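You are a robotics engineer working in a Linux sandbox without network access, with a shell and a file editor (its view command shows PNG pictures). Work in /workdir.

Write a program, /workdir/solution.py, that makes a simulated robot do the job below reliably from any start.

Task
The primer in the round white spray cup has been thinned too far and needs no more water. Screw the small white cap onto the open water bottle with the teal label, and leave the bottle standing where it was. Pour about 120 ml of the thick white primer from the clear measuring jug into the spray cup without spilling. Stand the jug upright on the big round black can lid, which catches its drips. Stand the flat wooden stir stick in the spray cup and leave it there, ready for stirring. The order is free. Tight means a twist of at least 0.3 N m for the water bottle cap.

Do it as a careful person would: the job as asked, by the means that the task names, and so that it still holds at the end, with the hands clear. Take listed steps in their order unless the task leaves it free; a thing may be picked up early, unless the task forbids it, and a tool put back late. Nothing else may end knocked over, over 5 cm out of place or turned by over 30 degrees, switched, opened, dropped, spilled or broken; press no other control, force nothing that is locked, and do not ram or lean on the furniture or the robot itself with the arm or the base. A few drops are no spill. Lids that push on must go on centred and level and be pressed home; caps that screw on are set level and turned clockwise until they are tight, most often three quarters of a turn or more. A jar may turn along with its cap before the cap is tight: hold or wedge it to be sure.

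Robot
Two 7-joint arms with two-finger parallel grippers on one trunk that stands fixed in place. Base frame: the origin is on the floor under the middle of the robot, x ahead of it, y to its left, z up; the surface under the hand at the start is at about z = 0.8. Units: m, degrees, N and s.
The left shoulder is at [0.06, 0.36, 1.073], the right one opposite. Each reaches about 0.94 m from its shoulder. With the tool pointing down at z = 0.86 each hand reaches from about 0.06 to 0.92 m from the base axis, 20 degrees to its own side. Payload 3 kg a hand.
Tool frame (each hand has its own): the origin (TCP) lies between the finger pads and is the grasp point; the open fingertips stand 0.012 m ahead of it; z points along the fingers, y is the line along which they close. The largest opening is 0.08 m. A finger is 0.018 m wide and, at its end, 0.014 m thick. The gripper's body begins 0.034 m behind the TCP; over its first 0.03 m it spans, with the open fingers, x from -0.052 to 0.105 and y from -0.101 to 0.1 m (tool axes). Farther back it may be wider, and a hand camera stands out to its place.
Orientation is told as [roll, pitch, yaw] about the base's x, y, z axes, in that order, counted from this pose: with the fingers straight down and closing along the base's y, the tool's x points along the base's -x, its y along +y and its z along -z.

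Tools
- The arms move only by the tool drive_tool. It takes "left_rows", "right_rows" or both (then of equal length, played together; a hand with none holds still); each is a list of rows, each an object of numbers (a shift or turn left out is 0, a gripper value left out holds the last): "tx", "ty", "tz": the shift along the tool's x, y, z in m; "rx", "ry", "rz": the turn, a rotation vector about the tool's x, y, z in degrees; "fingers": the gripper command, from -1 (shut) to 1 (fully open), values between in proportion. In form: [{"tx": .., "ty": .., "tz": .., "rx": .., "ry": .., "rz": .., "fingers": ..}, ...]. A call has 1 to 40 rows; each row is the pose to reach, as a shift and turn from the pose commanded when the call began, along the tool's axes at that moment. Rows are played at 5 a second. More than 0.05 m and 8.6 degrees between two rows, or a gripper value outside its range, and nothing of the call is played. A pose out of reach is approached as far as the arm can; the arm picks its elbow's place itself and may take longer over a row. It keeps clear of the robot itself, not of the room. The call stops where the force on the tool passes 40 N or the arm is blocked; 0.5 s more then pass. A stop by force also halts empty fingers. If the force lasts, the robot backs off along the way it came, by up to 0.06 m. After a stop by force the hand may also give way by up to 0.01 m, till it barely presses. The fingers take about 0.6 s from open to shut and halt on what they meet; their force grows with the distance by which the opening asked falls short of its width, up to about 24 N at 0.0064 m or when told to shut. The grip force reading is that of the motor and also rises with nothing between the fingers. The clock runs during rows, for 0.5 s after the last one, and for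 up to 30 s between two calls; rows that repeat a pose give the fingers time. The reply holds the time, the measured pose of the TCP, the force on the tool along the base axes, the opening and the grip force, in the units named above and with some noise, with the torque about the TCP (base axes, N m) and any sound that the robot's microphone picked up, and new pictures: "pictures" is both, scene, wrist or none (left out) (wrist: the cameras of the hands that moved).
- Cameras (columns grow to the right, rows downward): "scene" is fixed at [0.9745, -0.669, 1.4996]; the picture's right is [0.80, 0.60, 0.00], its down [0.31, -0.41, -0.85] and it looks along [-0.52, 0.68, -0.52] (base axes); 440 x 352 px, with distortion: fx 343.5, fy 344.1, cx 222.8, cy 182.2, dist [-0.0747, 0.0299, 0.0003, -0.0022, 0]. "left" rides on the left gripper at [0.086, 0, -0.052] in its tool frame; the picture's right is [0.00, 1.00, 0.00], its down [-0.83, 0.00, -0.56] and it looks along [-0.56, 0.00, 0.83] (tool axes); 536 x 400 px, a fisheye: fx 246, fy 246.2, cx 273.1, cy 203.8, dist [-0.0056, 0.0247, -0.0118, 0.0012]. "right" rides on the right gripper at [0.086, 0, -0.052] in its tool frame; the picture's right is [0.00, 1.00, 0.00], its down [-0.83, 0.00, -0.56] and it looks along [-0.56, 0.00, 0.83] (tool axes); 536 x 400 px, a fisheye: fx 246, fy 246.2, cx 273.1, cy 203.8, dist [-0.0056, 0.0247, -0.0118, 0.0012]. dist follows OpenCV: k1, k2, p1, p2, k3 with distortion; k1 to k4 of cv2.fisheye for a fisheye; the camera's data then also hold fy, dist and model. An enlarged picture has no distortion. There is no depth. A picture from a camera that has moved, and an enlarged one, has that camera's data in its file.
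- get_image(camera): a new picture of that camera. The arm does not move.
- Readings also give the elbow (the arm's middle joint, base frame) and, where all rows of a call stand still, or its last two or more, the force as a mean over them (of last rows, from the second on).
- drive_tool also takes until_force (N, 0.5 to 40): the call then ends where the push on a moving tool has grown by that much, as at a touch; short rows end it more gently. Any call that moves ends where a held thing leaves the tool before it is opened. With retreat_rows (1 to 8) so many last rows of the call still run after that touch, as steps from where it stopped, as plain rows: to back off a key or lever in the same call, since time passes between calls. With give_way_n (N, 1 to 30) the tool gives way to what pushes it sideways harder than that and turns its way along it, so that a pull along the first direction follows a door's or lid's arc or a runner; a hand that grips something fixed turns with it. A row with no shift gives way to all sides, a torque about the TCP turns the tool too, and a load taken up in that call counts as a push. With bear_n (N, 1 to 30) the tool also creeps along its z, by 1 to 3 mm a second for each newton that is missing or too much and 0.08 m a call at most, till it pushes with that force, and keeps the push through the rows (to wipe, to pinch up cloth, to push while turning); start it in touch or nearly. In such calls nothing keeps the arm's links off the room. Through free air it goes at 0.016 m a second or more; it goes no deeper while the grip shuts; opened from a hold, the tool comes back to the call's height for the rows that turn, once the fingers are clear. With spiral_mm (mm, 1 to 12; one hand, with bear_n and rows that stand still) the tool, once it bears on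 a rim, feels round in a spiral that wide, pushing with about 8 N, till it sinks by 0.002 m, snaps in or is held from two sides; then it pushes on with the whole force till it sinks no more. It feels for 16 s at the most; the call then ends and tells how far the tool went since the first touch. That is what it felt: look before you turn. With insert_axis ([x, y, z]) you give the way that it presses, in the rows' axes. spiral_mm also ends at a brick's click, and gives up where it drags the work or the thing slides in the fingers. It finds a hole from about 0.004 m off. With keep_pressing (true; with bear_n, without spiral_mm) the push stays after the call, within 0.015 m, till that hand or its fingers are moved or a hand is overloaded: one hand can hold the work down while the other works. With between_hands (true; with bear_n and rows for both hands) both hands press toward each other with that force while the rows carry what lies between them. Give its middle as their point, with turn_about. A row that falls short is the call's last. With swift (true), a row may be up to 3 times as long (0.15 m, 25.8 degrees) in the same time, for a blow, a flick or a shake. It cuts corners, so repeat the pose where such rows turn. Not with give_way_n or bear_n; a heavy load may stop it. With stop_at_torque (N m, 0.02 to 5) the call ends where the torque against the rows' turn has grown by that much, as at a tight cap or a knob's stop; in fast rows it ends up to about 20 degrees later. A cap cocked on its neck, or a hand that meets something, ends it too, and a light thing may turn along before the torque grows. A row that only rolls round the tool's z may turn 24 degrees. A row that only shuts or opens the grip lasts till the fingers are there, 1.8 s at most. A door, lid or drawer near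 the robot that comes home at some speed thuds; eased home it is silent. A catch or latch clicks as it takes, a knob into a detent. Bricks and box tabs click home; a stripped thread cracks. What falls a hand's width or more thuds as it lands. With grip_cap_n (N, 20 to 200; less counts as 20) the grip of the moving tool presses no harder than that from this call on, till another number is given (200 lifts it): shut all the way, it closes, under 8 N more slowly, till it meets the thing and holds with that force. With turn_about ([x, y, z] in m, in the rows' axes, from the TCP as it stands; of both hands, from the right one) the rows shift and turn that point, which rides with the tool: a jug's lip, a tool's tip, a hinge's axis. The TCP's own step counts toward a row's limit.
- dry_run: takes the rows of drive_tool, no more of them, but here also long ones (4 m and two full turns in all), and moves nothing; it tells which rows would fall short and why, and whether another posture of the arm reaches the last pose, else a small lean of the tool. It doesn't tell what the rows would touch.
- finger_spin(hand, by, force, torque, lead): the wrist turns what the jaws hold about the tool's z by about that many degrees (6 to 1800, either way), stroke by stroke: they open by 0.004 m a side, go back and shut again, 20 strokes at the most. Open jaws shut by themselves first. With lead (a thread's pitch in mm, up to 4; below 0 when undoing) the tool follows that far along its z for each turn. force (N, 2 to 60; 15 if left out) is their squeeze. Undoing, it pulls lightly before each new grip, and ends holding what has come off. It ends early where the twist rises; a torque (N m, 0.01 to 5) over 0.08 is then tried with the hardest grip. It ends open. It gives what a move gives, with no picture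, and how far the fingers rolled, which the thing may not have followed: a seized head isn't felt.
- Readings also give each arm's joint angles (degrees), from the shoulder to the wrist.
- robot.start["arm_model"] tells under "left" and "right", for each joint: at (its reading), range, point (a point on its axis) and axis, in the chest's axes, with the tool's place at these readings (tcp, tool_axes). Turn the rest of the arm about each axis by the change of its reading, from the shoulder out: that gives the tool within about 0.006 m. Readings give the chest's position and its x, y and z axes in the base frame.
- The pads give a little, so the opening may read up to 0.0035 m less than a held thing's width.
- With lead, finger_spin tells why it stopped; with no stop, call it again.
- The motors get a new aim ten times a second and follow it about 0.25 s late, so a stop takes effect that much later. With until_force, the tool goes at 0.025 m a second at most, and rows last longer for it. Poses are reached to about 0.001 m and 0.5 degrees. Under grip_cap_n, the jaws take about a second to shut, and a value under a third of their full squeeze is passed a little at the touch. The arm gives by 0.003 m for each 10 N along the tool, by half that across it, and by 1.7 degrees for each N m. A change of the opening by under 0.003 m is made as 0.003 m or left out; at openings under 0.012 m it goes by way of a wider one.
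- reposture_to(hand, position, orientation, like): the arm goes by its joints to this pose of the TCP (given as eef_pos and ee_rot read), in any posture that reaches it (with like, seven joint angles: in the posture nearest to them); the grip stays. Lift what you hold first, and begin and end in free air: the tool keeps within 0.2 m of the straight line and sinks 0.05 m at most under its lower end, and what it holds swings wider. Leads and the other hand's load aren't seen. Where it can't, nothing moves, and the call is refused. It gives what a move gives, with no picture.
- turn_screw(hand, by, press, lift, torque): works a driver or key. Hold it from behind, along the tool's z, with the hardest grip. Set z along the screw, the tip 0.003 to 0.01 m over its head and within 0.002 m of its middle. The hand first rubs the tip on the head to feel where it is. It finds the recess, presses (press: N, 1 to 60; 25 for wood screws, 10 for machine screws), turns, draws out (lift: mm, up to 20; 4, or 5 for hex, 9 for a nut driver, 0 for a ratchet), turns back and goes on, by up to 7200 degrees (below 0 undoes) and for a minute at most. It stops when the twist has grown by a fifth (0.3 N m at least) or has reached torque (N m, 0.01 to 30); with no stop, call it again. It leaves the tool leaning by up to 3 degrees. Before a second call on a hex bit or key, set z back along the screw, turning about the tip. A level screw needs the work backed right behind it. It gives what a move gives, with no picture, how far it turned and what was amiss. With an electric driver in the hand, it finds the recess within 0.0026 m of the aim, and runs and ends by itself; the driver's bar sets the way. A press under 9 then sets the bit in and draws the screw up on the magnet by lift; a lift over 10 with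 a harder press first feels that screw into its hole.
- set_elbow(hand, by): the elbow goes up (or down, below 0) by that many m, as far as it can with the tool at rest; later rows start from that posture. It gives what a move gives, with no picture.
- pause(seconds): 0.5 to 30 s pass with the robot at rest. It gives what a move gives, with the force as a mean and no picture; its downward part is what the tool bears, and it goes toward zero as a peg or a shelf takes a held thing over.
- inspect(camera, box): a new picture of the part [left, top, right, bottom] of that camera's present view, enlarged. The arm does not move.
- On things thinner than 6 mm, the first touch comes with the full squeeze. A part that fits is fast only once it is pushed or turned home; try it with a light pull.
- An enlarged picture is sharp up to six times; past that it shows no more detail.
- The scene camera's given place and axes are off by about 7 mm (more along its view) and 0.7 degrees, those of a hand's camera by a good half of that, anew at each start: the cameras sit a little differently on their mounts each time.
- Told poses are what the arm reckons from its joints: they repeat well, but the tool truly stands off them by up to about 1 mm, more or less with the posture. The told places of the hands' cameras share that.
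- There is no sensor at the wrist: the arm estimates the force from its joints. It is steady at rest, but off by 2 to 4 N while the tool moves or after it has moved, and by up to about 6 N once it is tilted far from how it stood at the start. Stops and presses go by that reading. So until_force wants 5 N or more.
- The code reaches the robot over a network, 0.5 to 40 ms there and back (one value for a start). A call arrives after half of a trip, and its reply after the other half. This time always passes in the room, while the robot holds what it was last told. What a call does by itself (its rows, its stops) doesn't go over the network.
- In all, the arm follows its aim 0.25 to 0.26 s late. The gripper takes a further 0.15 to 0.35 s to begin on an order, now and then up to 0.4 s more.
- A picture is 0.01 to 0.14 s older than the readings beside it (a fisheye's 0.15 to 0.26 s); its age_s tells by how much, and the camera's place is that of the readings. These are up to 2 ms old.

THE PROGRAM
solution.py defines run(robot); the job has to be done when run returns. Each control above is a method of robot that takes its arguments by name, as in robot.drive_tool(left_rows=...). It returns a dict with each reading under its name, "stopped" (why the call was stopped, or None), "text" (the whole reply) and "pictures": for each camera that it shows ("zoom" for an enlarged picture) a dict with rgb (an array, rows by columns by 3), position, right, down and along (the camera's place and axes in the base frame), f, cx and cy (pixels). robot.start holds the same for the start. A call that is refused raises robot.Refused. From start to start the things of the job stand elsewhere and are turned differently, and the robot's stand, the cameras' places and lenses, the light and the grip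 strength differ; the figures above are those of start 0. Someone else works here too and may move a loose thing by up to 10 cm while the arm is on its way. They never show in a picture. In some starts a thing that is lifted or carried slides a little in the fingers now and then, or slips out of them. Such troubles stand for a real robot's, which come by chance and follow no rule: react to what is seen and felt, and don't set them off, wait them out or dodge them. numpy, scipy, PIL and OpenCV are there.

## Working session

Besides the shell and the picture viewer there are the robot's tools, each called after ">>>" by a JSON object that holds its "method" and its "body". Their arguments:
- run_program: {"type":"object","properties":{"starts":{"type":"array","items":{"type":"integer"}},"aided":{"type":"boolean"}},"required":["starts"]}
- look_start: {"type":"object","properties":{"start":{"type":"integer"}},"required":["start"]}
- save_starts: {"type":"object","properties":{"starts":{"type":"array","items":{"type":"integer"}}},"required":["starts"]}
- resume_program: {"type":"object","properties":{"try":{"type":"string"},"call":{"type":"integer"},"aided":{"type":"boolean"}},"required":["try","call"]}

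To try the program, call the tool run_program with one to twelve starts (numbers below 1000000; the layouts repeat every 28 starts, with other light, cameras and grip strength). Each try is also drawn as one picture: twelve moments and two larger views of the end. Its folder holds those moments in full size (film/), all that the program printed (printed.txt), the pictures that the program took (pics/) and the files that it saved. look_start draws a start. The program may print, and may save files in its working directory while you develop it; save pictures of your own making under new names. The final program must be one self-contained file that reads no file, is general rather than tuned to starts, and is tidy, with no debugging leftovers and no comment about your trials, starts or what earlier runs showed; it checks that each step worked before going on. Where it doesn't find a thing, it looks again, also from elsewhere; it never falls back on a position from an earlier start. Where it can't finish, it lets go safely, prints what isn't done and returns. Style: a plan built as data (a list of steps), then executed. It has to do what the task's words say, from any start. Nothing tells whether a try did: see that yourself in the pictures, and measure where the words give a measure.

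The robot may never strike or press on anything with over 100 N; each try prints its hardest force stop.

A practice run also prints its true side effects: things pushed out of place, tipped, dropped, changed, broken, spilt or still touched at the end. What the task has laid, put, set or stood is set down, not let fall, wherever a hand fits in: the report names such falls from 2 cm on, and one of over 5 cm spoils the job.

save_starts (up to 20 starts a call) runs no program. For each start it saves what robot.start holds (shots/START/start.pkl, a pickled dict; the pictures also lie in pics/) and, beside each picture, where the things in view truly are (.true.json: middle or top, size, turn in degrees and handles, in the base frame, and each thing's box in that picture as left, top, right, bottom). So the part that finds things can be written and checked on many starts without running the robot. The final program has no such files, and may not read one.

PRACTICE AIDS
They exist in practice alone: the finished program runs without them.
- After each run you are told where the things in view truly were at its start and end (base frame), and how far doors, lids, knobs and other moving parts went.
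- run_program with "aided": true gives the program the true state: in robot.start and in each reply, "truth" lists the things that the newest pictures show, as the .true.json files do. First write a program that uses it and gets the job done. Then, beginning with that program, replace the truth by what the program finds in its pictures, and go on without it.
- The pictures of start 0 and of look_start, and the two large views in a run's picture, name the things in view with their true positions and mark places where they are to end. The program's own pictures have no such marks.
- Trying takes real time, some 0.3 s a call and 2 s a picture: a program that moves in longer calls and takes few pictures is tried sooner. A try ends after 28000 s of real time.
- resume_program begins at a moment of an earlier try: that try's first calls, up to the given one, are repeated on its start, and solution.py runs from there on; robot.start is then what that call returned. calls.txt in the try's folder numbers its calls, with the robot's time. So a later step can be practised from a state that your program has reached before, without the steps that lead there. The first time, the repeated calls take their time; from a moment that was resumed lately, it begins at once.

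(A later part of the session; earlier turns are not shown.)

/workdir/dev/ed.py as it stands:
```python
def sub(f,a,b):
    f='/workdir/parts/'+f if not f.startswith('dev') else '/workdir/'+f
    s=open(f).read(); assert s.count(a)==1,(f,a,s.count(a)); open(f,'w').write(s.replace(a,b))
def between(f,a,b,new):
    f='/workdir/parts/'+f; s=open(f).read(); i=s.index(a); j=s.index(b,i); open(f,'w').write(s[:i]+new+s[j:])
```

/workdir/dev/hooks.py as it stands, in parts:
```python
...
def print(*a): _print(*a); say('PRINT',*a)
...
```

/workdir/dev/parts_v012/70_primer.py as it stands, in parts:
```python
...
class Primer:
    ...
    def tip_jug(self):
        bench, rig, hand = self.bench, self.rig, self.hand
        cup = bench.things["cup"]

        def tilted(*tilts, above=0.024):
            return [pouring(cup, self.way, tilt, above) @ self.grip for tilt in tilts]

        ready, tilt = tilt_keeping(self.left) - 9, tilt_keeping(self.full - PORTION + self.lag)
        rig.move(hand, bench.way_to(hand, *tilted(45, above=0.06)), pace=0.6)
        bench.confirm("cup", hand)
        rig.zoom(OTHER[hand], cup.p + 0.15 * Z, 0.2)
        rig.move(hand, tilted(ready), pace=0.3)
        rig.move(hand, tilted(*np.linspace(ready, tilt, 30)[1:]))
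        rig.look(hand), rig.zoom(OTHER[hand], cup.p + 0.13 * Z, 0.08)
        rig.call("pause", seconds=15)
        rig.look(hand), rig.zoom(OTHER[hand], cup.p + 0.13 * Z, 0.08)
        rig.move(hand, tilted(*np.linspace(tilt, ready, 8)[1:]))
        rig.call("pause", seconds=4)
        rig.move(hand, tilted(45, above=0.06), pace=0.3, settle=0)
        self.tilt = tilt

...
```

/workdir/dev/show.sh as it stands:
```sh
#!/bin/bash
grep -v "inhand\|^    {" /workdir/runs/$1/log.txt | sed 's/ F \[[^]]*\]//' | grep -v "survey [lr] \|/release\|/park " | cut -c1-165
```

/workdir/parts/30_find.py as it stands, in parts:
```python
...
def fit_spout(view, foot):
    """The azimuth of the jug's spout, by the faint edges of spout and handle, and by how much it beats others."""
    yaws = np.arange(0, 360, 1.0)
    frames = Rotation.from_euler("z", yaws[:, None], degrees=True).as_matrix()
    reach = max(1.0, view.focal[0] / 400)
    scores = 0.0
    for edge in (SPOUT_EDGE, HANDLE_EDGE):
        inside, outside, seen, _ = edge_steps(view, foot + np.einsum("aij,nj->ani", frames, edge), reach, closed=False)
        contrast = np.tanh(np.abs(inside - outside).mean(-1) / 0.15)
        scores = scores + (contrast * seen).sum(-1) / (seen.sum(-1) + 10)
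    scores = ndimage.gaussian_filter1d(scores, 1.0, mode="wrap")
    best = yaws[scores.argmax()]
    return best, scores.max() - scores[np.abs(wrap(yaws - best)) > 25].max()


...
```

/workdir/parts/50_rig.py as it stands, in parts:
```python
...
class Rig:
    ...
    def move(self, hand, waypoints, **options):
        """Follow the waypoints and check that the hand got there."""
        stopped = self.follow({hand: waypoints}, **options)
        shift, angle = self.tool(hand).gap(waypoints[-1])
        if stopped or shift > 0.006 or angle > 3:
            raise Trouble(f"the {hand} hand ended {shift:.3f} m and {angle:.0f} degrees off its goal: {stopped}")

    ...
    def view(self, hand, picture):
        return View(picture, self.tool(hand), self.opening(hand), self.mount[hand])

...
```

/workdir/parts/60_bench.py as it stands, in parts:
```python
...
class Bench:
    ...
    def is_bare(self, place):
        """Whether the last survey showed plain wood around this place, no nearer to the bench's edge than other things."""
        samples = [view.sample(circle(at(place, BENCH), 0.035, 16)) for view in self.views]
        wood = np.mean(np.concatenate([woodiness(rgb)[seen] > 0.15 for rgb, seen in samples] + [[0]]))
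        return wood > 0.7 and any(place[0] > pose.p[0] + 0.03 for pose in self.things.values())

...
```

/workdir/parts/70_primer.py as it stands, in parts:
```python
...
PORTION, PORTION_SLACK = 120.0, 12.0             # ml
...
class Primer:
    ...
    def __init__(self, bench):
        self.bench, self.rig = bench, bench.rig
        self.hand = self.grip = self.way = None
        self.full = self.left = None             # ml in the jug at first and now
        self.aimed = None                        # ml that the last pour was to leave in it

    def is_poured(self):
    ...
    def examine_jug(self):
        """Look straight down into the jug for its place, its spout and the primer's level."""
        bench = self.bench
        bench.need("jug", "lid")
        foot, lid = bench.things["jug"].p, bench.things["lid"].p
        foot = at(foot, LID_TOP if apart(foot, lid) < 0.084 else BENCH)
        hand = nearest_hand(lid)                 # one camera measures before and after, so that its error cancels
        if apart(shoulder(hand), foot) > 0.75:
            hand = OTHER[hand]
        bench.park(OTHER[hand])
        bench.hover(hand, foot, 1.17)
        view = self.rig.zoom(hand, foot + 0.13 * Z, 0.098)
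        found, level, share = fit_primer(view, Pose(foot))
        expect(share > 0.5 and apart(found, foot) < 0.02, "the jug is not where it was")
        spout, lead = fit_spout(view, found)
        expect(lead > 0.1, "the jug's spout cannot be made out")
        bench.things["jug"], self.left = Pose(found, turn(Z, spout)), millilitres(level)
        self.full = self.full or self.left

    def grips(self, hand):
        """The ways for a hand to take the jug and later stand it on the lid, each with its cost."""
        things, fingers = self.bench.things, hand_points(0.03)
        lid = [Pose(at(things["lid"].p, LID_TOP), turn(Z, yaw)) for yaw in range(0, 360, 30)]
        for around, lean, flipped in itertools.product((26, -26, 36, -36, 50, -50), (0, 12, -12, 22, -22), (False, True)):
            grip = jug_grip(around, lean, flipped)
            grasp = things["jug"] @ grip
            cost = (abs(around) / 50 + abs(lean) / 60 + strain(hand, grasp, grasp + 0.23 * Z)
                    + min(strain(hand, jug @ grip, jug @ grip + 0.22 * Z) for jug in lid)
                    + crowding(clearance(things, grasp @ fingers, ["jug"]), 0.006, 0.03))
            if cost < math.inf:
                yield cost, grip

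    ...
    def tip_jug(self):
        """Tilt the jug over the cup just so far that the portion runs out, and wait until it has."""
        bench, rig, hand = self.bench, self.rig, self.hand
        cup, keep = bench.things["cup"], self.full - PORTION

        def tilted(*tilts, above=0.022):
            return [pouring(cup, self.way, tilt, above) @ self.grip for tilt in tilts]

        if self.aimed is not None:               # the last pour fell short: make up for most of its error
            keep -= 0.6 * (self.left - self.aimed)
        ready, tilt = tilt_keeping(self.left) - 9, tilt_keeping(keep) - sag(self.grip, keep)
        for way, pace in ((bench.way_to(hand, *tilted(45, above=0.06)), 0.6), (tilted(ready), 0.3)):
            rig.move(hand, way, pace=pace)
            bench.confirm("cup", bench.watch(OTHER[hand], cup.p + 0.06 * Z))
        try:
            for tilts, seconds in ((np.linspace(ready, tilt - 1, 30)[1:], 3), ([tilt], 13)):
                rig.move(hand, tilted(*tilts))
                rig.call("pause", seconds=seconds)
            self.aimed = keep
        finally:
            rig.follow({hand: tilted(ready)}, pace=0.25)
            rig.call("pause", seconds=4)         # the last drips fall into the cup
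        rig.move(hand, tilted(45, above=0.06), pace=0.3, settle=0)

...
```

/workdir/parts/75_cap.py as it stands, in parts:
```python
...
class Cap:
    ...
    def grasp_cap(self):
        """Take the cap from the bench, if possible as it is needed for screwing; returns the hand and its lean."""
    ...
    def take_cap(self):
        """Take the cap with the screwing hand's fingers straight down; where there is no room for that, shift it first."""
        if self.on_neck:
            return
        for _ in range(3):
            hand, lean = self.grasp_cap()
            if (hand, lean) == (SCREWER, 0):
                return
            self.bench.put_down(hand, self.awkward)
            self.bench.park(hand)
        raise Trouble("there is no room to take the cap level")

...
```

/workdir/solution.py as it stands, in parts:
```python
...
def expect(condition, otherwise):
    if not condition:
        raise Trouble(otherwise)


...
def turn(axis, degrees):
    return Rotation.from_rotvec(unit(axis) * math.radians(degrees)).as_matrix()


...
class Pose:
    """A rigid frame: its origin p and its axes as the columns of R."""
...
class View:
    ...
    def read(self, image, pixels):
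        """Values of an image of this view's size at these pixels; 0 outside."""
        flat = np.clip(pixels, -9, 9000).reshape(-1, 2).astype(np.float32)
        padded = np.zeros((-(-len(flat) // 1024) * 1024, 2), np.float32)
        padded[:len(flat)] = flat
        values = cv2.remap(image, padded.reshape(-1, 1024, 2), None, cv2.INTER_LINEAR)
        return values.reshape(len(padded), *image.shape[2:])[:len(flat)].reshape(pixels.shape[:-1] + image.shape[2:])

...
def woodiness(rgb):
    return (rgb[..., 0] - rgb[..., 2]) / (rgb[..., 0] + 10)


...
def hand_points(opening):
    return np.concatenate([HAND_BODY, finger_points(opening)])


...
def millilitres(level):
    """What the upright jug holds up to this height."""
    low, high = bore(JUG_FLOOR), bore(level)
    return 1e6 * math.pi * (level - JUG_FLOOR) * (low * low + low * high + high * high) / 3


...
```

View /workdir/dev/v.png

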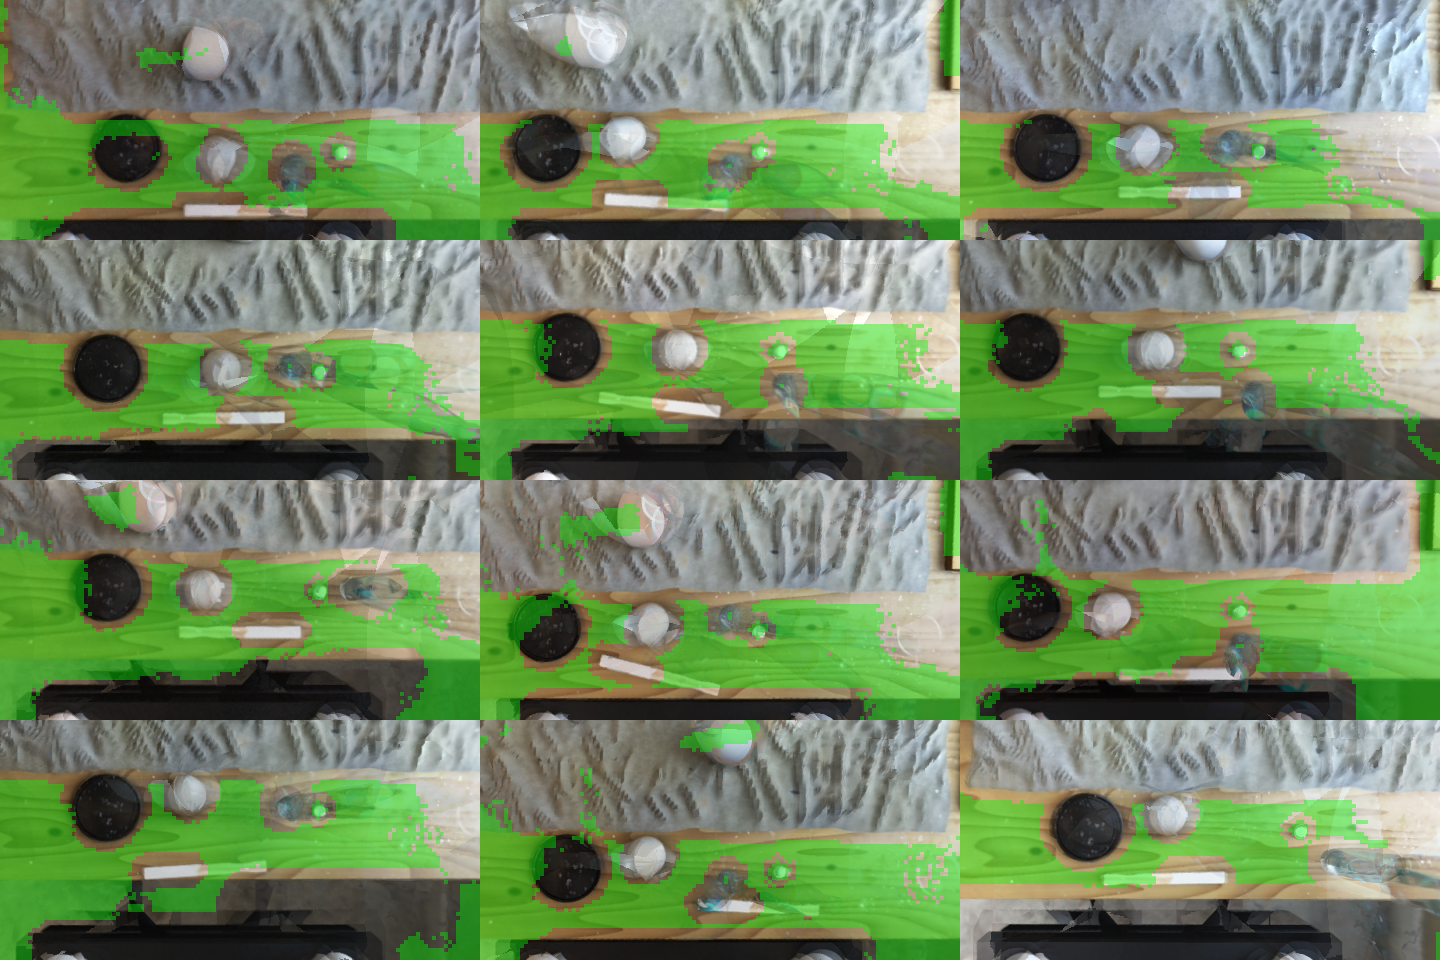

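```bash
cd /workdir; cp -r parts dev/parts_v016; python - <<'E'
exec(open('/workdir/dev/ed.py').read())
sub('parts/30_find.py','reach = max(1.0, view.focal[0] / 400)\n    scores = 0.0','reach = max(1.0, view.focal[0] / 350)\n    scores = 0.0')
sub('parts/30_find.py','np.abs(inside - outside).mean(-1) / 0.15)','np.abs(inside - outside).mean(-1) / 0.07)')
f='parts/70_primer.py'
sub(f,'''        self.aimed = None                        # ml that the last pour was to leave in it
''','''        self.pours, self.spout_is_clear = 0, False
''')
sub(f,'''        expect(lead > 0.1, "the jug's spout cannot be made out")
        bench.things["jug"], self.left = Pose(found, turn(Z, spout)), millilitres(level)
        self.full = self.full or self.left
''','''        bench.things["jug"], self.spout_is_clear = Pose(found, turn(Z, spout)), lead > 0.05
        self.left = millilitres(level)
        self.full = self.full or self.left
        print(f"the jug holds {self.left:.0f} ml")
''')
sub(f,'''        things, fingers = self.bench.things, hand_points(0.03)
''','''        expect(self.spout_is_clear, "the jug's spout cannot be made out")
        things, fingers = self.bench.things, hand_points(0.03)
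''')
sub(f,'''        cup, keep = bench.things["cup"], self.full - PORTION
''','''        cup = bench.things["cup"]
        keep = self.full - PORTION - 7 * max(0, self.pours - 1)       # aim lower where even a second pour fell short
''')
sub(f,'''        if self.aimed is not None:               # the last pour fell short: make up for most of its error
            keep -= 0.6 * (self.left - self.aimed)
''','')
sub(f,'            self.aimed = keep\n','            self.pours += 1\n')
sub('parts/50_rig.py','if stopped or shift > 0.006 or angle > 3:','if shift > 0.006 or angle > 3 or "force" in (stopped or ""):')
sub('parts/60_bench.py','''        wood = np.mean(np.concatenate([woodiness(rgb)[seen] > 0.15 for rgb, seen in samples] + [[0]]))
        return wood > 0.7 and any(''','''        wood = sum(seen * ((woodiness(rgb) > 0.15) - 0.25) for rgb, seen in samples) > 0       # glare pales it in many views
        return np.mean(wood) > 0.9 and any(''')
sub('parts/75_cap.py','''        for _ in range(3):
            hand, lean = self.grasp_cap()''','''        for _ in range(4):
            hand, lean = self.grasp_cap()''')
E
dev/build.sh dev/hooks.py; python -c "import ast;ast.parse(open('solution.py').read())"; sed -n 1,12p dev/t_plan.py | cut -c1-200
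```

```text
# offline planning test with a fake rig that tracks by the arm model
exec(open('/workdir/dev/t_spot.py').read().split("if __name__")[0])
from reach import truth
class FakeRig(Rig):
    def __init__(s,S):
        chest=Pose(S['chest position'],np.transpose(S['chest axes'])); s.arms={h:Arm(S['arm_model'][h],chest) for h in SIDES}
        s.q={h:np.radians(S[h+'_joint angles']) for h in SIDES}; s.state={}; s.w={h:0.08 for h in SIDES}; s.mount={h:np.zeros(6) for h in SIDES}
    def tool(s,h): return s.arms[h].frames(s.q[h])[2]
    def joints(s,h): return s.q[h]
    def opening(s,h): return s.w[h]
    def can_follow(s,w): return True
    def follow(s,paths,pace=1,opening=None,settle=2,**o):
Traceback (most recent call last):
  File "<stdin>", line 2, in <module>
  File "<string>", line 3, in sub
FileNotFoundError: [Errno 2] No such file or directory: '/workdir/parts/parts/30_find.py'
```

```bash
cd /workdir; cat dev/ed.py; python - <<'E'
exec(open('/workdir/dev/ed.py').read())
sub('30_find.py','reach = max(1.0, view.focal[0] / 400)\n    scores = 0.0','reach = max(1.0, view.focal[0] / 350)\n    scores = 0.0')
sub('30_find.py','np.abs(inside - outside).mean(-1) / 0.15)','np.abs(inside - outside).mean(-1) / 0.07)')
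f='70_primer.py'
sub(f,'''        self.aimed = None                        # ml that the last pour was to leave in it
''','''        self.pours, self.spout_is_clear = 0, False
''')
sub(f,'''        expect(lead > 0.1, "the jug's spout cannot be made out")
        bench.things["jug"], self.left = Pose(found, turn(Z, spout)), millilitres(level)
        self.full = self.full or self.left
''','''        bench.things["jug"], self.spout_is_clear = Pose(found, turn(Z, spout)), lead > 0.05
        self.left = millilitres(level)
        self.full = self.full or self.left
        print(f"the jug holds {self.left:.0f} ml")
''')
sub(f,'''        things, fingers = self.bench.things, hand_points(0.03)
''','''        expect(self.spout_is_clear, "the jug's spout cannot be made out")
        things, fingers = self.bench.things, hand_points(0.03)
''')
sub(f,'''        cup, keep = bench.things["cup"], self.full - PORTION
''','''        cup = bench.things["cup"]
        keep = self.full - PORTION - 7 * max(0, self.pours - 1)       # aim lower where even a second pour fell short
''')
sub(f,'''        if self.aimed is not None:               # the last pour fell short: make up for most of its error
            keep -= 0.6 * (self.left - self.aimed)
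''','')
sub(f,'            self.aimed = keep\n','            self.pours += 1\n')
sub('50_rig.py','if stopped or shift > 0.006 or angle > 3:','if shift > 0.006 or angle > 3 or "force" in (stopped or ""):')
sub('60_bench.py','''        wood = np.mean(np.concatenate([woodiness(rgb)[seen] > 0.15 for rgb, seen in samples] + [[0]]))
        return wood > 0.7 and any(''','''        wood = sum(seen * ((woodiness(rgb) > 0.15) - 0.25) for rgb, seen in samples) > 0       # glare pales it in many views
        return np.mean(wood) > 0.9 and any(''')
sub('75_cap.py','''        for _ in range(3):
            hand, lean = self.grasp_cap()''','''        for _ in range(4):
            hand, lean = self.grasp_cap()''')
E
diff -r parts dev/parts_v016 | grep -c '^[<>]'; dev/build.sh dev/hooks.py; python -c "import ast;ast.parse(open('solution.py').read())"; timeout 300 python dev/t_plan.py 5 2>&1 | tail -5 | cut -c1-200
```

```text
def sub(f,a,b):
    f='/workdir/parts/'+f if not f.startswith('dev') else '/workdir/'+f
    s=open(f).read(); assert s.count(a)==1,(f,a,s.count(a)); open(f,'w').write(s.replace(a,b))
def between(f,a,b,new):
    f='/workdir/parts/'+f; s=open(f).read(); i=s.index(a); j=s.index(b,i); open(f,'w').write(s[:i]+new+s[j:])
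27
the jug holds 344 ml
the jug holds 344 ml
5 pour[l] 0.5+0.0 | the lid[l] 0.0+0.0 | the cap[r] 4.1+0.3 l-25 | e place[r] 0.3+0.0 [ 0.41 -0.42] | the cap[r] 0.3+0.7 l0 |  bottle[l] 0.9+0.0 | e stick[l] 1.1+0.2 a0.205 s1 6s
```

>>> {"method": "run_program", "body": {"starts": [85,87,90,92,93,94,95,96,97,98,102,105]}}

```text
start 85: the program ran to its end; ended at 335 s after 127 calls; force stops 0; side effects: none; picture: runs/017_start85/film.png
truly, at the start (base frame, m): water bottle middle [0.454, -0.36, 0.899], turned -35.0 degrees; measuring jug middle [0.494, -0.013, 0.872], turned -89.0 degrees; spray cup middle [0.673, -0.162, 0.86], turned 170.0 degrees; primer can lid middle [0.48, 0.28, 0.804], turned -90.0 degrees; stir stick middle [0.344, -0.098, 0.802], turned 108.0 degrees; water bottle cap middle [0.47, -0.25, 0.805], turned -90.0 degrees
truly, at the end (base frame, m): water bottle middle [0.456, -0.36, 0.899], turned -36.0 degrees; measuring jug middle [0.47, 0.269, 0.881], turned -116.0 degrees; spray cup middle [0.674, -0.164, 0.86], turned 169.0 degrees; primer can lid middle [0.48, 0.28, 0.804], turned -90.0 degrees; stir stick middle [0.685, -0.192, 0.957], turned 111.0 degrees; water bottle cap middle [0.456, -0.36, 0.997], turned 3.0 degrees
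truly, parts that move: primer can bail turns from 127 (shut) to 0 (open) degrees: 127 at the start, 127 to 127 on the way, 127 at the end
the jug holds 400 ml
the jug holds 274 ml
the jug holds 274 ml
done: pour about 120 ml of primer into the spray cup
done: stand the jug on the can lid
done: screw the cap onto the water bottle
done: stand the stir stick in the spray cup
calls 127 clock 334.8 real 2089

start 87: the program ran to its end; ended at 371 s after 150 calls; force stops 0; side effects: none; picture: runs/017_start87/film.png
truly, at the start (base frame, m): water bottle middle [0.564, -0.047, 0.899], turned 32.0 degrees; measuring jug middle [0.529, 0.119, 0.872], turned 63.0 degrees; spray cup middle [0.766, 0.215, 0.86], turned 98.0 degrees; primer can lid middle [0.53, 0.33, 0.804], turned -90.0 degrees; stir stick middle [0.402, -0.195, 0.802], turned 92.0 degrees; water bottle cap middle [0.52, -0.2, 0.805], turned -90.0 degrees
truly, at the end (base frame, m): water bottle middle [0.564, -0.046, 0.899], turned 33.0 degrees; measuring jug middle [0.542, 0.34, 0.881], turned 24.0 degrees; spray cup middle [0.768, 0.216, 0.86], turned 99.0 degrees; primer can lid middle [0.53, 0.33, 0.804], turned -90.0 degrees; stir stick middle [0.798, 0.225, 0.957], turned -163.0 degrees
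the jug holds 312 ml
the jug holds 189 ml
the jug holds 192 ml
screw the cap onto the water bottle: the cap has slipped out of the fingers
done: pour about 120 ml of primer into the spray cup
done: stand the jug on the can lid
done: screw the cap onto the water bottle
done: stand the stir stick in the spray cup
calls 150 clock 370.6 real 1752

start 90: the program ran to its end; ended at 409 s after 150 calls; force stops 0; side effects: none; picture: runs/017_start90/film.png
truly, at the start (base frame, m): water bottle middle [0.513, -0.069, 0.899], turned 124.0 degrees; measuring jug middle [0.51, 0.115, 0.872], turned -90.0 degrees; spray cup middle [0.738, -0.056, 0.86], turned 80.0 degrees; primer can lid middle [0.48, 0.33, 0.804], turned -90.0 degrees; stir stick middle [0.356, 0.082, 0.802], turned -110.0 degrees
truly, at the end (base frame, m): water bottle middle [0.513, -0.067, 0.899], turned 121.0 degrees; measuring jug middle [0.491, 0.344, 0.881], turned 37.0 degrees; spray cup middle [0.736, -0.058, 0.86], turned 81.0 degrees; primer can lid middle [0.48, 0.33, 0.804], turned -90.0 degrees; stir stick middle [0.723, -0.087, 0.957], turned 67.0 degrees
truly, parts that move: primer can bail turns from 127 (shut) to 0 (open) degrees: 127 at the start, 127 to 127 on the way, 127 at the end
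the jug holds 393 ml
the jug holds 272 ml
the jug holds 272 ml
stand the stir stick in the spray cup: the stick no longer shows where it was
done: pour about 120 ml of primer into the spray cup
done: stand the jug on the can lid
done: screw the cap onto the water bottle
done: stand the stir stick in the spray cup
calls 150 clock 408.5 real 1899

start 92: the program ran to its end; ended at 329 s after 125 calls; force stops 0; side effects: none; picture: runs/017_start92/film.png
truly, at the start (base frame, m): water bottle middle [0.403, 0.022, 0.899], turned -32.0 degrees; measuring jug middle [0.338, 0.196, 0.872], turned -11.0 degrees; spray cup middle [0.623, -0.135, 0.86], turned -152.0 degrees; primer can lid middle [0.43, 0.38, 0.804], turned -90.0 degrees; stir stick middle [0.278, -0.052, 0.802], turned 84.0 degrees; water bottle cap middle [0.42, -0.15, 0.805], turned -90.0 degrees
truly, at the end (base frame, m): water bottle middle [0.403, 0.022, 0.899], turned -50.0 degrees; measuring jug middle [0.445, 0.385, 0.881], turned 0.0 degrees; spray cup middle [0.624, -0.135, 0.86], turned -154.0 degrees; primer can lid middle [0.43, 0.38, 0.804], turned -90.0 degrees; stir stick middle [0.655, -0.139, 0.957], turned 174.0 degrees
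truly, parts that move: primer can bail turns from 127 (shut) to 0 (open) degrees: 127 at the start, 127 to 127 on the way, 127 at the end
the jug holds 363 ml
the jug holds 247 ml
the jug holds 248 ml
done: pour about 120 ml of primer into the spray cup
done: stand the jug on the can lid
done: screw the cap onto the water bottle
done: stand the stir stick in the spray cup
calls 125 clock 329.2 real 1771

start 93: the program ran to its end; ended at 489 s after 189 calls; force stops 0; side effects: none; picture: runs/017_start93/film.png
truly, at the start (base frame, m): water bottle middle [0.387, -0.363, 0.899], turned -91.0 degrees; measuring jug middle [0.41, 0.065, 0.872], turned -90.0 degrees; spray cup middle [0.729, 0.004, 0.86], turned -80.0 degrees; primer can lid middle [0.38, 0.28, 0.804], turned -90.0 degrees; stir stick middle [0.254, -0.071, 0.802], turned -86.0 degrees; water bottle cap middle [0.37, -0.25, 0.805], turned -90.0 degrees
truly, at the end (base frame, m): water bottle middle [0.386, -0.363, 0.899], turned -81.0 degrees; measuring jug middle [0.385, 0.266, 0.881], turned -52.0 degrees; spray cup middle [0.733, 0.003, 0.86], turned -80.0 degrees; primer can lid middle [0.379, 0.279, 0.804], turned -90.0 degrees; stir stick middle [0.764, 0.006, 0.957], turned -175.0 degrees; water bottle cap middle [0.386, -0.363, 0.997], turned 93.0 degrees; gun battery latch middle [0.546, 0.77, 1.032], turned to -0.0 degrees (shut 0.0, open 45.0); gun battery middle [0.606, 0.764, 1.031], turned -6.0 degrees
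truly, parts that move: gun battery latch turns from 0 (shut) to 45 (open) degrees: -0 at the start, -0 to -0 on the way, -0 at the end; primer can bail turns from 127 (shut) to 0 (open) degrees: 127 at the start, 127 to 127 on the way, 127 at the end
the jug holds 352 ml
the jug holds 248 ml
the jug holds 229 ml
the jug holds 231 ml
stand the stir stick in the spray cup: the left hand ended 0.510 m and 122 degrees off its goal: stopped in row 4 (left hand): the held thing left the tool; the commanded pose is now the measured one
done: pour about 120 ml of primer into the spray cup
done: stand the jug on the can lid
done: screw the cap onto the water bottle
done: stand the stir stick in the spray cup
calls 189 clock 488.9 real 2297

start 94: the program ran to its end; ended at 336 s after 131 calls; force stops 0; side effects: none; picture: runs/017_start94/film.png
truly, at the start (base frame, m): water bottle middle [0.442, -0.102, 0.899], turned 21.0 degrees; measuring jug middle [0.413, 0.066, 0.872], turned -91.0 degrees; spray cup middle [0.657, 0.197, 0.86], turned 23.0 degrees; primer can lid middle [0.43, 0.33, 0.804], turned -90.0 degrees; stir stick middle [0.32, 0.0, 0.802], turned -90.0 degrees
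truly, at the end (base frame, m): water bottle middle [0.441, -0.102, 0.899], turned 26.0 degrees; measuring jug middle [0.438, 0.318, 0.881], turned -60.0 degrees; spray cup middle [0.659, 0.197, 0.86], turned 23.0 degrees; primer can lid middle [0.43, 0.33, 0.804], turned -90.0 degrees; stir stick middle [0.689, 0.204, 0.957], turned -165.0 degrees
the jug holds 412 ml
the jug holds 290 ml
the jug holds 290 ml
done: pour about 120 ml of primer into the spray cup
done: stand the jug on the can lid
done: screw the cap onto the water bottle
done: stand the stir stick in the spray cup
calls 131 clock 336.4 real 1939

start 95: the program ran to its end; ended at 933 s after 272 calls; force stops 0; side effects: none; picture: runs/017_start95/film.png
truly, at the start (base frame, m): water bottle middle [0.391, -0.22, 0.899], turned 104.0 degrees; measuring jug middle [0.375, -0.061, 0.872], turned -66.0 degrees; spray cup middle [0.704, -0.363, 0.86], turned 55.0 degrees; primer can lid middle [0.38, 0.18, 0.804], turned -90.0 degrees; stir stick middle [0.27, -0.15, 0.802], turned -90.0 degrees; water bottle cap middle [0.37, -0.35, 0.805], turned -90.0 degrees
truly, at the end (base frame, m): water bottle middle [0.391, -0.219, 0.899], turned 105.0 degrees; measuring jug middle [0.391, 0.17, 0.881], turned -45.0 degrees; spray cup middle [0.704, -0.363, 0.86], turned 55.0 degrees; primer can lid middle [0.38, 0.18, 0.804], turned -90.0 degrees; stir stick middle [0.732, -0.347, 0.957], turned -150.0 degrees; gun battery latch middle [0.546, 0.67, 1.032], turned to -0.0 degrees (shut 0.0, open 45.0); gun battery middle [0.606, 0.664, 1.031], turned -6.0 degrees; water bottle cap middle [0.391, -0.219, 0.997], turned 30.0 degrees; spray gun middle [0.676, 0.657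, 0.911], turned -6.0 degrees
truly, parts that move: primer can bail turns from 127 (shut) to 0 (open) degrees: 127 at the start, 127 to 127 on the way, 127 at the end; gun battery latch turns from 0 (shut) to 45 (open) degrees: -0 at the start, -0 to -0 on the way, -0 at the end; spray gun flow knob turns from 0 (shut) to 180 (open) degrees: 90 at the start, 90 to 90 on the way, 90 at the end
the jug holds 320 ml
the jug holds 208 ml
the jug holds 206 ml
stand the stir stick in the spray cup: the stick is nowhere to be seen
stand the stir stick in the spray cup: the stick is nowhere to be seen
stand the stir stick in the spray cup: the stick is nowhere to be seen
stand the stir stick in the spray cup: the stick is nowhere to be seen
stand the stir stick in the spray cup: the stick is nowhere to be seen
done: pour about 120 ml of primer into the spray cup
done: stand the jug on the can lid
done: screw the cap onto the water bottle
NOT DONE: stand the stir stick in the spray cup
calls 272 clock 933.4 real 3172

start 96: the program ran to its end; ended at 323 s after 124 calls; force stops 0; side effects: none; picture: runs/017_start96/film.png
truly, at the start (base frame, m): water bottle middle [0.513, -0.024, 0.899], turned 78.0 degrees; measuring jug middle [0.518, 0.155, 0.872], turned -102.0 degrees; spray cup middle [0.724, 0.257, 0.86], turned -153.0 degrees; primer can lid middle [0.53, 0.38, 0.804], turned -90.0 degrees; stir stick middle [0.42, 0.05, 0.802], turned -90.0 degrees; water bottle cap middle [0.52, -0.15, 0.805], turned -90.0 degrees
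truly, at the end (base frame, m): water bottle middle [0.513, -0.023, 0.899], turned 80.0 degrees; measuring jug middle [0.539, 0.368, 0.881], turned -60.0 degrees; spray cup middle [0.728, 0.257, 0.86], turned -152.0 degrees; primer can lid middle [0.53, 0.38, 0.804], turned -90.0 degrees; stir stick middle [0.756, 0.268, 0.957], turned -160.0 degrees
the jug holds 406 ml
the jug holds 275 ml
the jug holds 274 ml
done: pour about 120 ml of primer into the spray cup
done: stand the jug on the can lid
done: screw the cap onto the water bottle
done: stand the stir stick in the spray cup
calls 124 clock 323.1 real 1786

start 97: the program ran to its end; ended at 393 s after 149 calls; force stops 0; side effects: none; picture: runs/017_start97/film.png
truly, at the start (base frame, m): water bottle middle [0.385, -0.052, 0.899], turned 130.0 degrees; measuring jug middle [0.386, 0.103, 0.872], turned -89.0 degrees; spray cup middle [0.815, 0.058, 0.86], turned 122.0 degrees; primer can lid middle [0.38, 0.33, 0.804], turned -90.0 degrees; stir stick middle [0.245, -0.087, 0.802], turned -76.0 degrees; paint can key middle [0.784, 0.271, 0.803], turned -51.0 degrees; water bottle cap middle [0.37, -0.2, 0.805], turned -90.0 degrees
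truly, at the end (base frame, m): water bottle middle [0.383, -0.052, 0.899], turned 123.0 degrees; measuring jug middle [0.397, 0.329, 0.881], turned -14.0 degrees; spray cup middle [0.816, 0.058, 0.86], turned 123.0 degrees; primer can lid middle [0.38, 0.33, 0.804], turned -90.0 degrees; stir stick middle [0.848, 0.061, 0.957], turned -173.0 degrees
truly, parts that move: primer can bail turns from 127 (shut) to 0 (open) degrees: 127 at the start, 127 to 127 on the way, 127 at the end
the jug holds 381 ml
the jug holds 264 ml
the jug holds 264 ml
stand the stir stick in the spray cup: the stick no longer shows where it was
done: pour about 120 ml of primer into the spray cup
done: stand the jug on the can lid
done: screw the cap onto the water bottle
done: stand the stir stick in the spray cup
calls 148 clock 392.7 real 1845

start 98: the program ran to its end; ended at 439 s after 165 calls; force stops 0; side effects: none; picture: runs/017_start98/film.png
truly, at the start (base frame, m): water bottle middle [0.484, -0.353, 0.899], turned 176.0 degrees; measuring jug middle [0.483, 0.04, 0.872], turned 81.0 degrees; spray cup middle [0.871, -0.028, 0.86], turned -115.0 degrees; primer can lid middle [0.48, 0.28, 0.804], turned -90.0 degrees; stir stick middle [0.361, -0.105, 0.802], turned 99.0 degrees; water bottle cap middle [0.47, -0.25, 0.805], turned -90.0 degrees
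truly, at the end (base frame, m): water bottle middle [0.483, -0.353, 0.899], turned -174.0 degrees; measuring jug middle [0.491, 0.269, 0.881], turned -70.0 degrees; spray cup middle [0.872, -0.028, 0.86], turned -115.0 degrees; primer can lid middle [0.481, 0.277, 0.804], turned -90.0 degrees; stir stick middle [0.902, -0.032, 0.957], turned 171.0 degrees; water bottle cap middle [0.483, -0.353, 0.997], turned 107.0 degrees
truly, parts that move: gun battery latch turns from 0 (shut) to 45 (open) degrees: -0 at the start, -0 to -0 on the way, -0 at the end; primer can bail turns from 127 (shut) to 0 (open) degrees: 127 at the start, 127 to 127 on the way, 127 at the end
the jug holds 383 ml
the jug holds 276 ml
the jug holds 263 ml
the jug holds 265 ml
done: pour about 120 ml of primer into the spray cup
done: stand the jug on the can lid
done: screw the cap onto the water bottle
done: stand the stir stick in the spray cup
calls 165 clock 438.6 real 2340

start 102: the program ran to its end; ended at 597 s after 227 calls; force stops 0; side effects: none; picture: runs/017_start102/film.png
truly, at the start (base frame, m): water bottle middle [0.397, -0.136, 0.899], turned 12.0 degrees; measuring jug middle [0.41, 0.015, 0.872], turned -90.0 degrees; spray cup middle [0.634, -0.271, 0.86], turned 139.0 degrees; primer can lid middle [0.38, 0.23, 0.804], turned -90.0 degrees; stir stick middle [0.232, -0.102, 0.802], turned 88.0 degrees; water bottle cap middle [0.37, -0.3, 0.805], turned -90.0 degrees; paint can key middle [0.784, 0.171, 0.803], turned -51.0 degrees
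truly, at the end (base frame, m): water bottle middle [0.395, -0.136, 0.899], turned 9.0 degrees; measuring jug middle [0.392, 0.224, 0.881], turned -29.0 degrees; spray cup middle [0.633, -0.268, 0.86], turned 141.0 degrees; primer can lid middle [0.38, 0.23, 0.804], turned -90.0 degrees; stir stick middle [0.635, -0.238, 0.957], turned -94.0 degrees
truly, parts that move: gun battery latch turns from 0 (shut) to 45 (open) degrees: -0 at the start, -0 to -0 on the way, -0 at the end; primer can bail turns from 127 (shut) to 0 (open) degrees: 127 at the start, 127 to 127 on the way, 127 at the end
the jug holds 336 ml
the jug holds 233 ml
the jug holds 218 ml
the jug holds 217 ml
stand the stir stick in the spray cup: the stick has slipped out of the fingers
stand the stir stick in the spray cup: the left hand ended 0.015 m and 1 degrees off its goal: stopped in row 10 (left hand): the arm was blocked (forearm on something outside); the commanded pose is now the measured one
done: pour about 120 ml of primer into the spray cup
done: stand the jug on the can lid
done: screw the cap onto the water bottle
done: stand the stir stick in the spray cup
calls 227 clock 596.6 real 2490

start 105: the program ran to its end; ended at 320 s after 125 calls; force stops 0; side effects: none; picture: runs/017_start105/film.png
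truly, at the start (base frame, m): water bottle middle [0.619, -0.373, 0.899], turned 57.0 degrees; measuring jug middle [0.574, 0.032, 0.872], turned -92.0 degrees; spray cup middle [0.859, 0.008, 0.86], turned -149.0 degrees; primer can lid middle [0.58, 0.28, 0.804], turned -90.0 degrees; stir stick middle [0.447, -0.19, 0.802], turned 86.0 degrees; water bottle cap middle [0.57, -0.25, 0.805], turned -90.0 degrees
truly, at the end (base frame, m): water bottle middle [0.621, -0.372, 0.899], turned 62.0 degrees; measuring jug middle [0.579, 0.266, 0.881], turned -91.0 degrees; spray cup middle [0.862, 0.007, 0.86], turned -148.0 degrees; primer can lid middle [0.58, 0.28, 0.804], turned -90.0 degrees; stir stick middle [0.894, 0.004, 0.957], turned 174.0 degrees; water bottle cap middle [0.621, -0.372, 0.997], turned 74.0 degrees
the jug holds 316 ml
the jug holds 204 ml
the jug holds 203 ml
done: pour about 120 ml of primer into the spray cup
done: stand the jug on the can lid
done: screw the cap onto the water bottle
done: stand the stir stick in the spray cup
calls 125 clock 319.8 real 1832
```

```bash
cd /workdir; dev/show.sh 017_start95 | grep -n "stood\|stand_stick\|plan" | cut -c1-170 | head -24; echo; dev/show.sh 017_start102 | sed -n '/examine_stick/,$p' | grep -v "evidence\|= survey" | cut -c1-200 | head -80
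```

```text
8:10 42s plan_pour/examine_cup r [ 0.6453 -0.3649  1.1007] w 0.08 q [-26   6  26 107  -3  68   2]  
50:  ~ plan cap right lean 0
86:102 275s plan/examine_cup r [ 0.6438 -0.3629  1.0997] w 0.0456 q [-18   5  19 108  -1  67   1]  
89:  ~ plan right along 0.285 yaw -0 way 30 side 1
96:112 298s stand_stick r [ 0.6948 -0.3682  1.2314] w 0.0267 q [   7   -6  -13  124  122   45 -133]  
97:113 302s stand_stick/watch l [0.3396 0.5403 1.24  ] w 0.0781 q [ 28 -70 -53 132  -2  88 -73]  
99:  ~ fit_held_stick stand_stick [ 2.  -0.9 -0. ] [ 0.  -0.4 -0.2] 0.85
100:116 308s stand_stick r [ 0.6946 -0.368   1.1073] w 0.0267 q [   5    4  -14  130  132   57 -147]  
101:117 311s stand_stick r [ 0.727  -0.3496  1.1039] w 0.0267 q [   6    8  -13  124  134   55 -146]  
102:118 315s stand_stick/lower r [ 0.7279 -0.3491  1.0902] w 0.0267 q [   6   10  -13  125  135   56 -148] STOP stopped in row 14 (right hand): the force on the tool cha
106:  = survey stood stick [ 0.704 -0.363] cup [ 0.704 -0.363] jug [0.378 0.181] lid [0.379 0.18 ] bottle [ 0.392 -0.219] cap [0.778 0.439] can [0.959 0.117] 
108:  = survey stood stick [ 0.704 -0.363] cup [ 0.704 -0.363] jug [0.378 0.181] lid [0.379 0.18 ] bottle [ 0.392 -0.219] cap [0.778 0.439] can [0.959 0.117] 
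110:  = survey stood stick [ 0.704 -0.363] cup [ 0.704 -0.363] jug [0.378 0.181] lid [0.379 0.18 ] bottle [ 0.392 -0.219] cap [0.778 0.439] can [0.982 0.11 ] 
113:  = survey stood stick [ 0.704 -0.363] cup [ 0.704 -0.363] jug [0.378 0.181] lid [0.379 0.18 ] bottle [ 0.392 -0.219] cap [0.778 0.439] can [0.955 0.124] 
117:  = survey stood stick [ 0.704 -0.363] cup [ 0.704 -0.363] jug [0.378 0.181] lid [0.379 0.18 ] bottle [ 0.392 -0.219] cap [0.915 0.445] can [0.955 0.124] 
119:  = survey stood stick [ 0.704 -0.363] jug [0.378 0.181] lid [0.379 0.18 ] bottle [ 0.392 -0.219] cap [0.776 0.44 ] can [0.955 0.124] 
121:  = survey stood stick [ 0.704 -0.363] cup [ 0.707 -0.366] jug [0.378 0.181] lid [0.379 0.18 ] bottle [ 0.392 -0.219] cap [0.776 0.44 ] can [0.955 0.124] 
124:  = survey stood stick [ 0.704 -0.363] cup [ 0.707 -0.366] jug [0.378 0.181] lid [0.379 0.18 ] bottle [ 0.392 -0.219] cap [0.776 0.44 ] can [0.955 0.124] 
128:  = survey stood stick [ 0.704 -0.363] cup [ 0.707 -0.366] jug [0.378 0.181] lid [0.379 0.18 ] bottle [ 0.392 -0.219] cap [0.776 0.44 ] can [0.986 0.111] 
130:  = survey stood stick [ 0.704 -0.363] cup [ 0.707 -0.366] jug [0.378 0.181] lid [0.379 0.18 ] bottle [ 0.392 -0.219] cap [0.776 0.44 ] can [0.954 0.124] 
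132:  = survey stood stick [ 0.704 -0.363] cup [ 0.707 -0.366] jug [0.378 0.181] lid [0.379 0.18 ] bottle [ 0.392 -0.219] cap [0.927 0.447] can [0.954 0.124] 
135:  = survey stood stick [ 0.704 -0.363] cup [ 0.707 -0.366] jug [0.378 0.181] lid [0.379 0.18 ] bottle [ 0.392 -0.219] cap [0.897 0.043] can [0.983 0.113] 
139:  = survey stood stick [ 0.704 -0.363] cup [ 0.707 -0.366] jug [0.378 0.181] lid [0.379 0.18 ] bottle [ 0.392 -0.219] cap [0.778 0.439] can [0.96  0.115] 
141:  = survey stood stick [ 0.704 -0.363] cup [ 0.707 -0.366] jug [0.378 0.181] lid [0.379 0.18 ] bottle [ 0.392 -0.219] cap [0.778 0.439] can [0.96  0.115] 

140 379s examine_stick/hover r [ 0.2822 -0.1041  1.0532] w 0.0465 q [ -1 -28  37 142  29  88  21]  
  ~ fit_stick examine_stick 0.95
  = examine_stick stick [0.237 0.049] 
142 382s plan/examine_cup r [ 0.5742 -0.2812  1.1001] w 0.0465 q [-16  -6  24 121   3  65  -2]  
  ~ fit_cup examine_cup 0.82
  = examine_cup cup [ 0.634 -0.271] 
  ~ plan right along 0.205 yaw 180 way 99 side 1
146 393s take_stick r [ 0.229  -0.1558  0.843 ] w 0.0436 q [ -8 -54  87 173  82  55 -88]  
  ~ refit confirm stick 0.97 1.7
148 395s take_stick/take r [ 0.2309 -0.1558  0.8167] w 0.0436 q [-15 -52  96 171  89  51 -92]  
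149 396s take_stick/take r [ 0.2317 -0.156   0.8129] w 0.0436 q [-17 -52  97 170  90  51 -92]  
150 398s take_stick/take r [ 0.2317 -0.156   0.8129] w 0.0267 q [-17 -52  97 170  90  51 -92]  
151 399s take_stick/take r [ 0.2306 -0.156   0.8423] w 0.0 q [ -9 -54  87 172  82  55 -88] STOP stopped in row 5 (right hand): the held thing left the tool; the comm
PRINT stand the stir stick in the spray cup: the stick has slipped out of the fingers
165 442s examine_stick/hover r [ 0.2839 -0.1058  1.0539] w 0.0799 q [-19 -36  51 141  36  95  12]  
  ~ fit_stick examine_stick 0.95
  = examine_stick stick [0.237 0.047] 
167 444s plan/examine_cup r [ 0.5746 -0.2801  1.0996] w 0.0799 q [-42  -9  48 121   7  65  -5]  
  ~ fit_cup examine_cup 0.82
  = examine_cup cup [ 0.633 -0.272] 
  ~ plan left along 0.242 yaw 180 way -3 side 1
171 457s take_stick l [ 0.2387 -0.1284  1.0568] w 0.0439 q [  71   -4   -1  125    0   59 -177]  
172 460s take_stick l [ 0.2288 -0.1947  0.8426] w 0.0439 q [  72   25    1  121    0   34 -199]  
  ~ refit confirm stick 0.83 1.4
174 462s take_stick/take l [ 0.2294 -0.1946  0.817 ] w 0.0439 q [  72   29    1  120   -1   31 -198]  
175 464s take_stick/take l [ 0.2296 -0.1946  0.813 ] w 0.0439 q [  72   29    1  120   -1   30 -198]  
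176 466s take_stick/take l [ 0.2296 -0.1946  0.813 ] w 0.0267 q [  72   29    1  120   -1   30 -198]  
177 467s take_stick/take l [ 0.2293 -0.1952  0.8427] w 0.0168 q [  73   26    0  121    0   34 -199] STOP stopped in row 4 (left hand): the held thing left the tool;
178 474s stand_stick l [ 0.6218 -0.2714  1.1895] w 0.0 q [ 78  42 -35  71 -86  44 -65]  
179 477s stand_stick/watch r [ 0.3403 -0.5402  1.2401] w 0.0799 q [-33 -44 -10 136  19  84 -84]  
  ~ refit confirm cup 0.73 3.1
  ~ fit_held_stick stand_stick [0.1 0.1 0.4] [ -0.  -12.3   0.3] 0.45
182 483s stand_stick l [ 0.6227 -0.2714  1.0639] w 0.0 q [ 80  52 -37  74 -90  45 -51]  
183 485s stand_stick l [ 0.658  -0.2721  1.0735] w 0.0 q [ 74  56 -36  66 -87  44 -54] STOP stopped in row 10 (left hand): the arm was blocked (forearm on something 
PRINT stand the stir stick in the spray cup: the left hand ended 0.015 m and 1 degrees off its goal: stopped in row 10 (left hand): the arm was blocked (forearm on s
198 534s examine_stick/hover r [ 0.2805 -0.1055  1.0532] w 0.0799 q [-34 -52  60 139  45 106   2]  
  ~ fit_stick examine_stick 0.95
  = examine_stick stick [0.237 0.046] 
200 537s plan/examine_cup r [ 0.5743 -0.2814  1.0991] w 0.0799 q [-75 -29  74 120  30  71 -22]  
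  ~ fit_cup examine_cup 0.81
  = examine_cup cup [ 0.633 -0.272] 
  ~ plan left along 0.242 yaw -0 way -93 side -1
205 550s take_stick l [ 0.23   -0.1944  0.841 ] w 0.0436 q [ 40  30  33 120 -27  37   0]  
  ~ refit confirm stick 0.66 0.9
207 552s take_stick/take l [ 0.2301 -0.1958  0.8169] w 0.0436 q [ 40  34  32 119 -31  36   2]  
208 553s take_stick/take l [ 0.2309 -0.1957  0.8131] w 0.0436 q [ 40  35  32 119 -31  35   2]  
209 554s take_stick/take l [ 0.2309 -0.1956  0.8131] w 0.0267 q [ 40  35  32 118 -31  35   2]  
210 556s take_stick/take l [ 0.23   -0.1962  0.8426] w 0.0267 q [ 39  31  34 119 -28  38   0]  
211 562s stand_stick l [ 0.6325 -0.2634  1.1906] w 0.0267 q [   6   52   59   72   61   32 -108]  
212 565s stand_stick/watch r [ 0.3403 -0.5397  1.2398] w 0.0799 q [-10 -49 -25 137   6  81 -71]  
  ~ refit confirm cup 0.74 4.9
  ~ fit_held_stick stand_stick [-1.1 -0.4 -1.3] [ 0.  -2.4 -0.3] 0.82
215 571s stand_stick l [ 0.633  -0.2609  1.0625] w 0.0267 q [   4   61   59   75   63   31 -120]  
216 574s stand_stick l [ 0.6357 -0.2249  1.0582] w 0.0267 q [  -2   59   61   82   64   32 -123]  
217 576s stand_stick/lower l [ 0.6351 -0.2254  1.0483] w 0.0267 q [  -2   60   61   82   65   31 -124] STOP stopped in row 10 (left hand): the force on the tool chan
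226 597s examine_stick/watch l [0.3402 0.54   1.2396] w 0.0799 q [ 18 -57 -52 131  11  90 -88]  
  = examine_stick 
PRINT done: pour about 120 ml of primer into the spray cup
PRINT done: stand the jug on the can lid
PRINT done: screw the cap onto the water bottle
PRINT done: stand the stir stick in the spray cup
```

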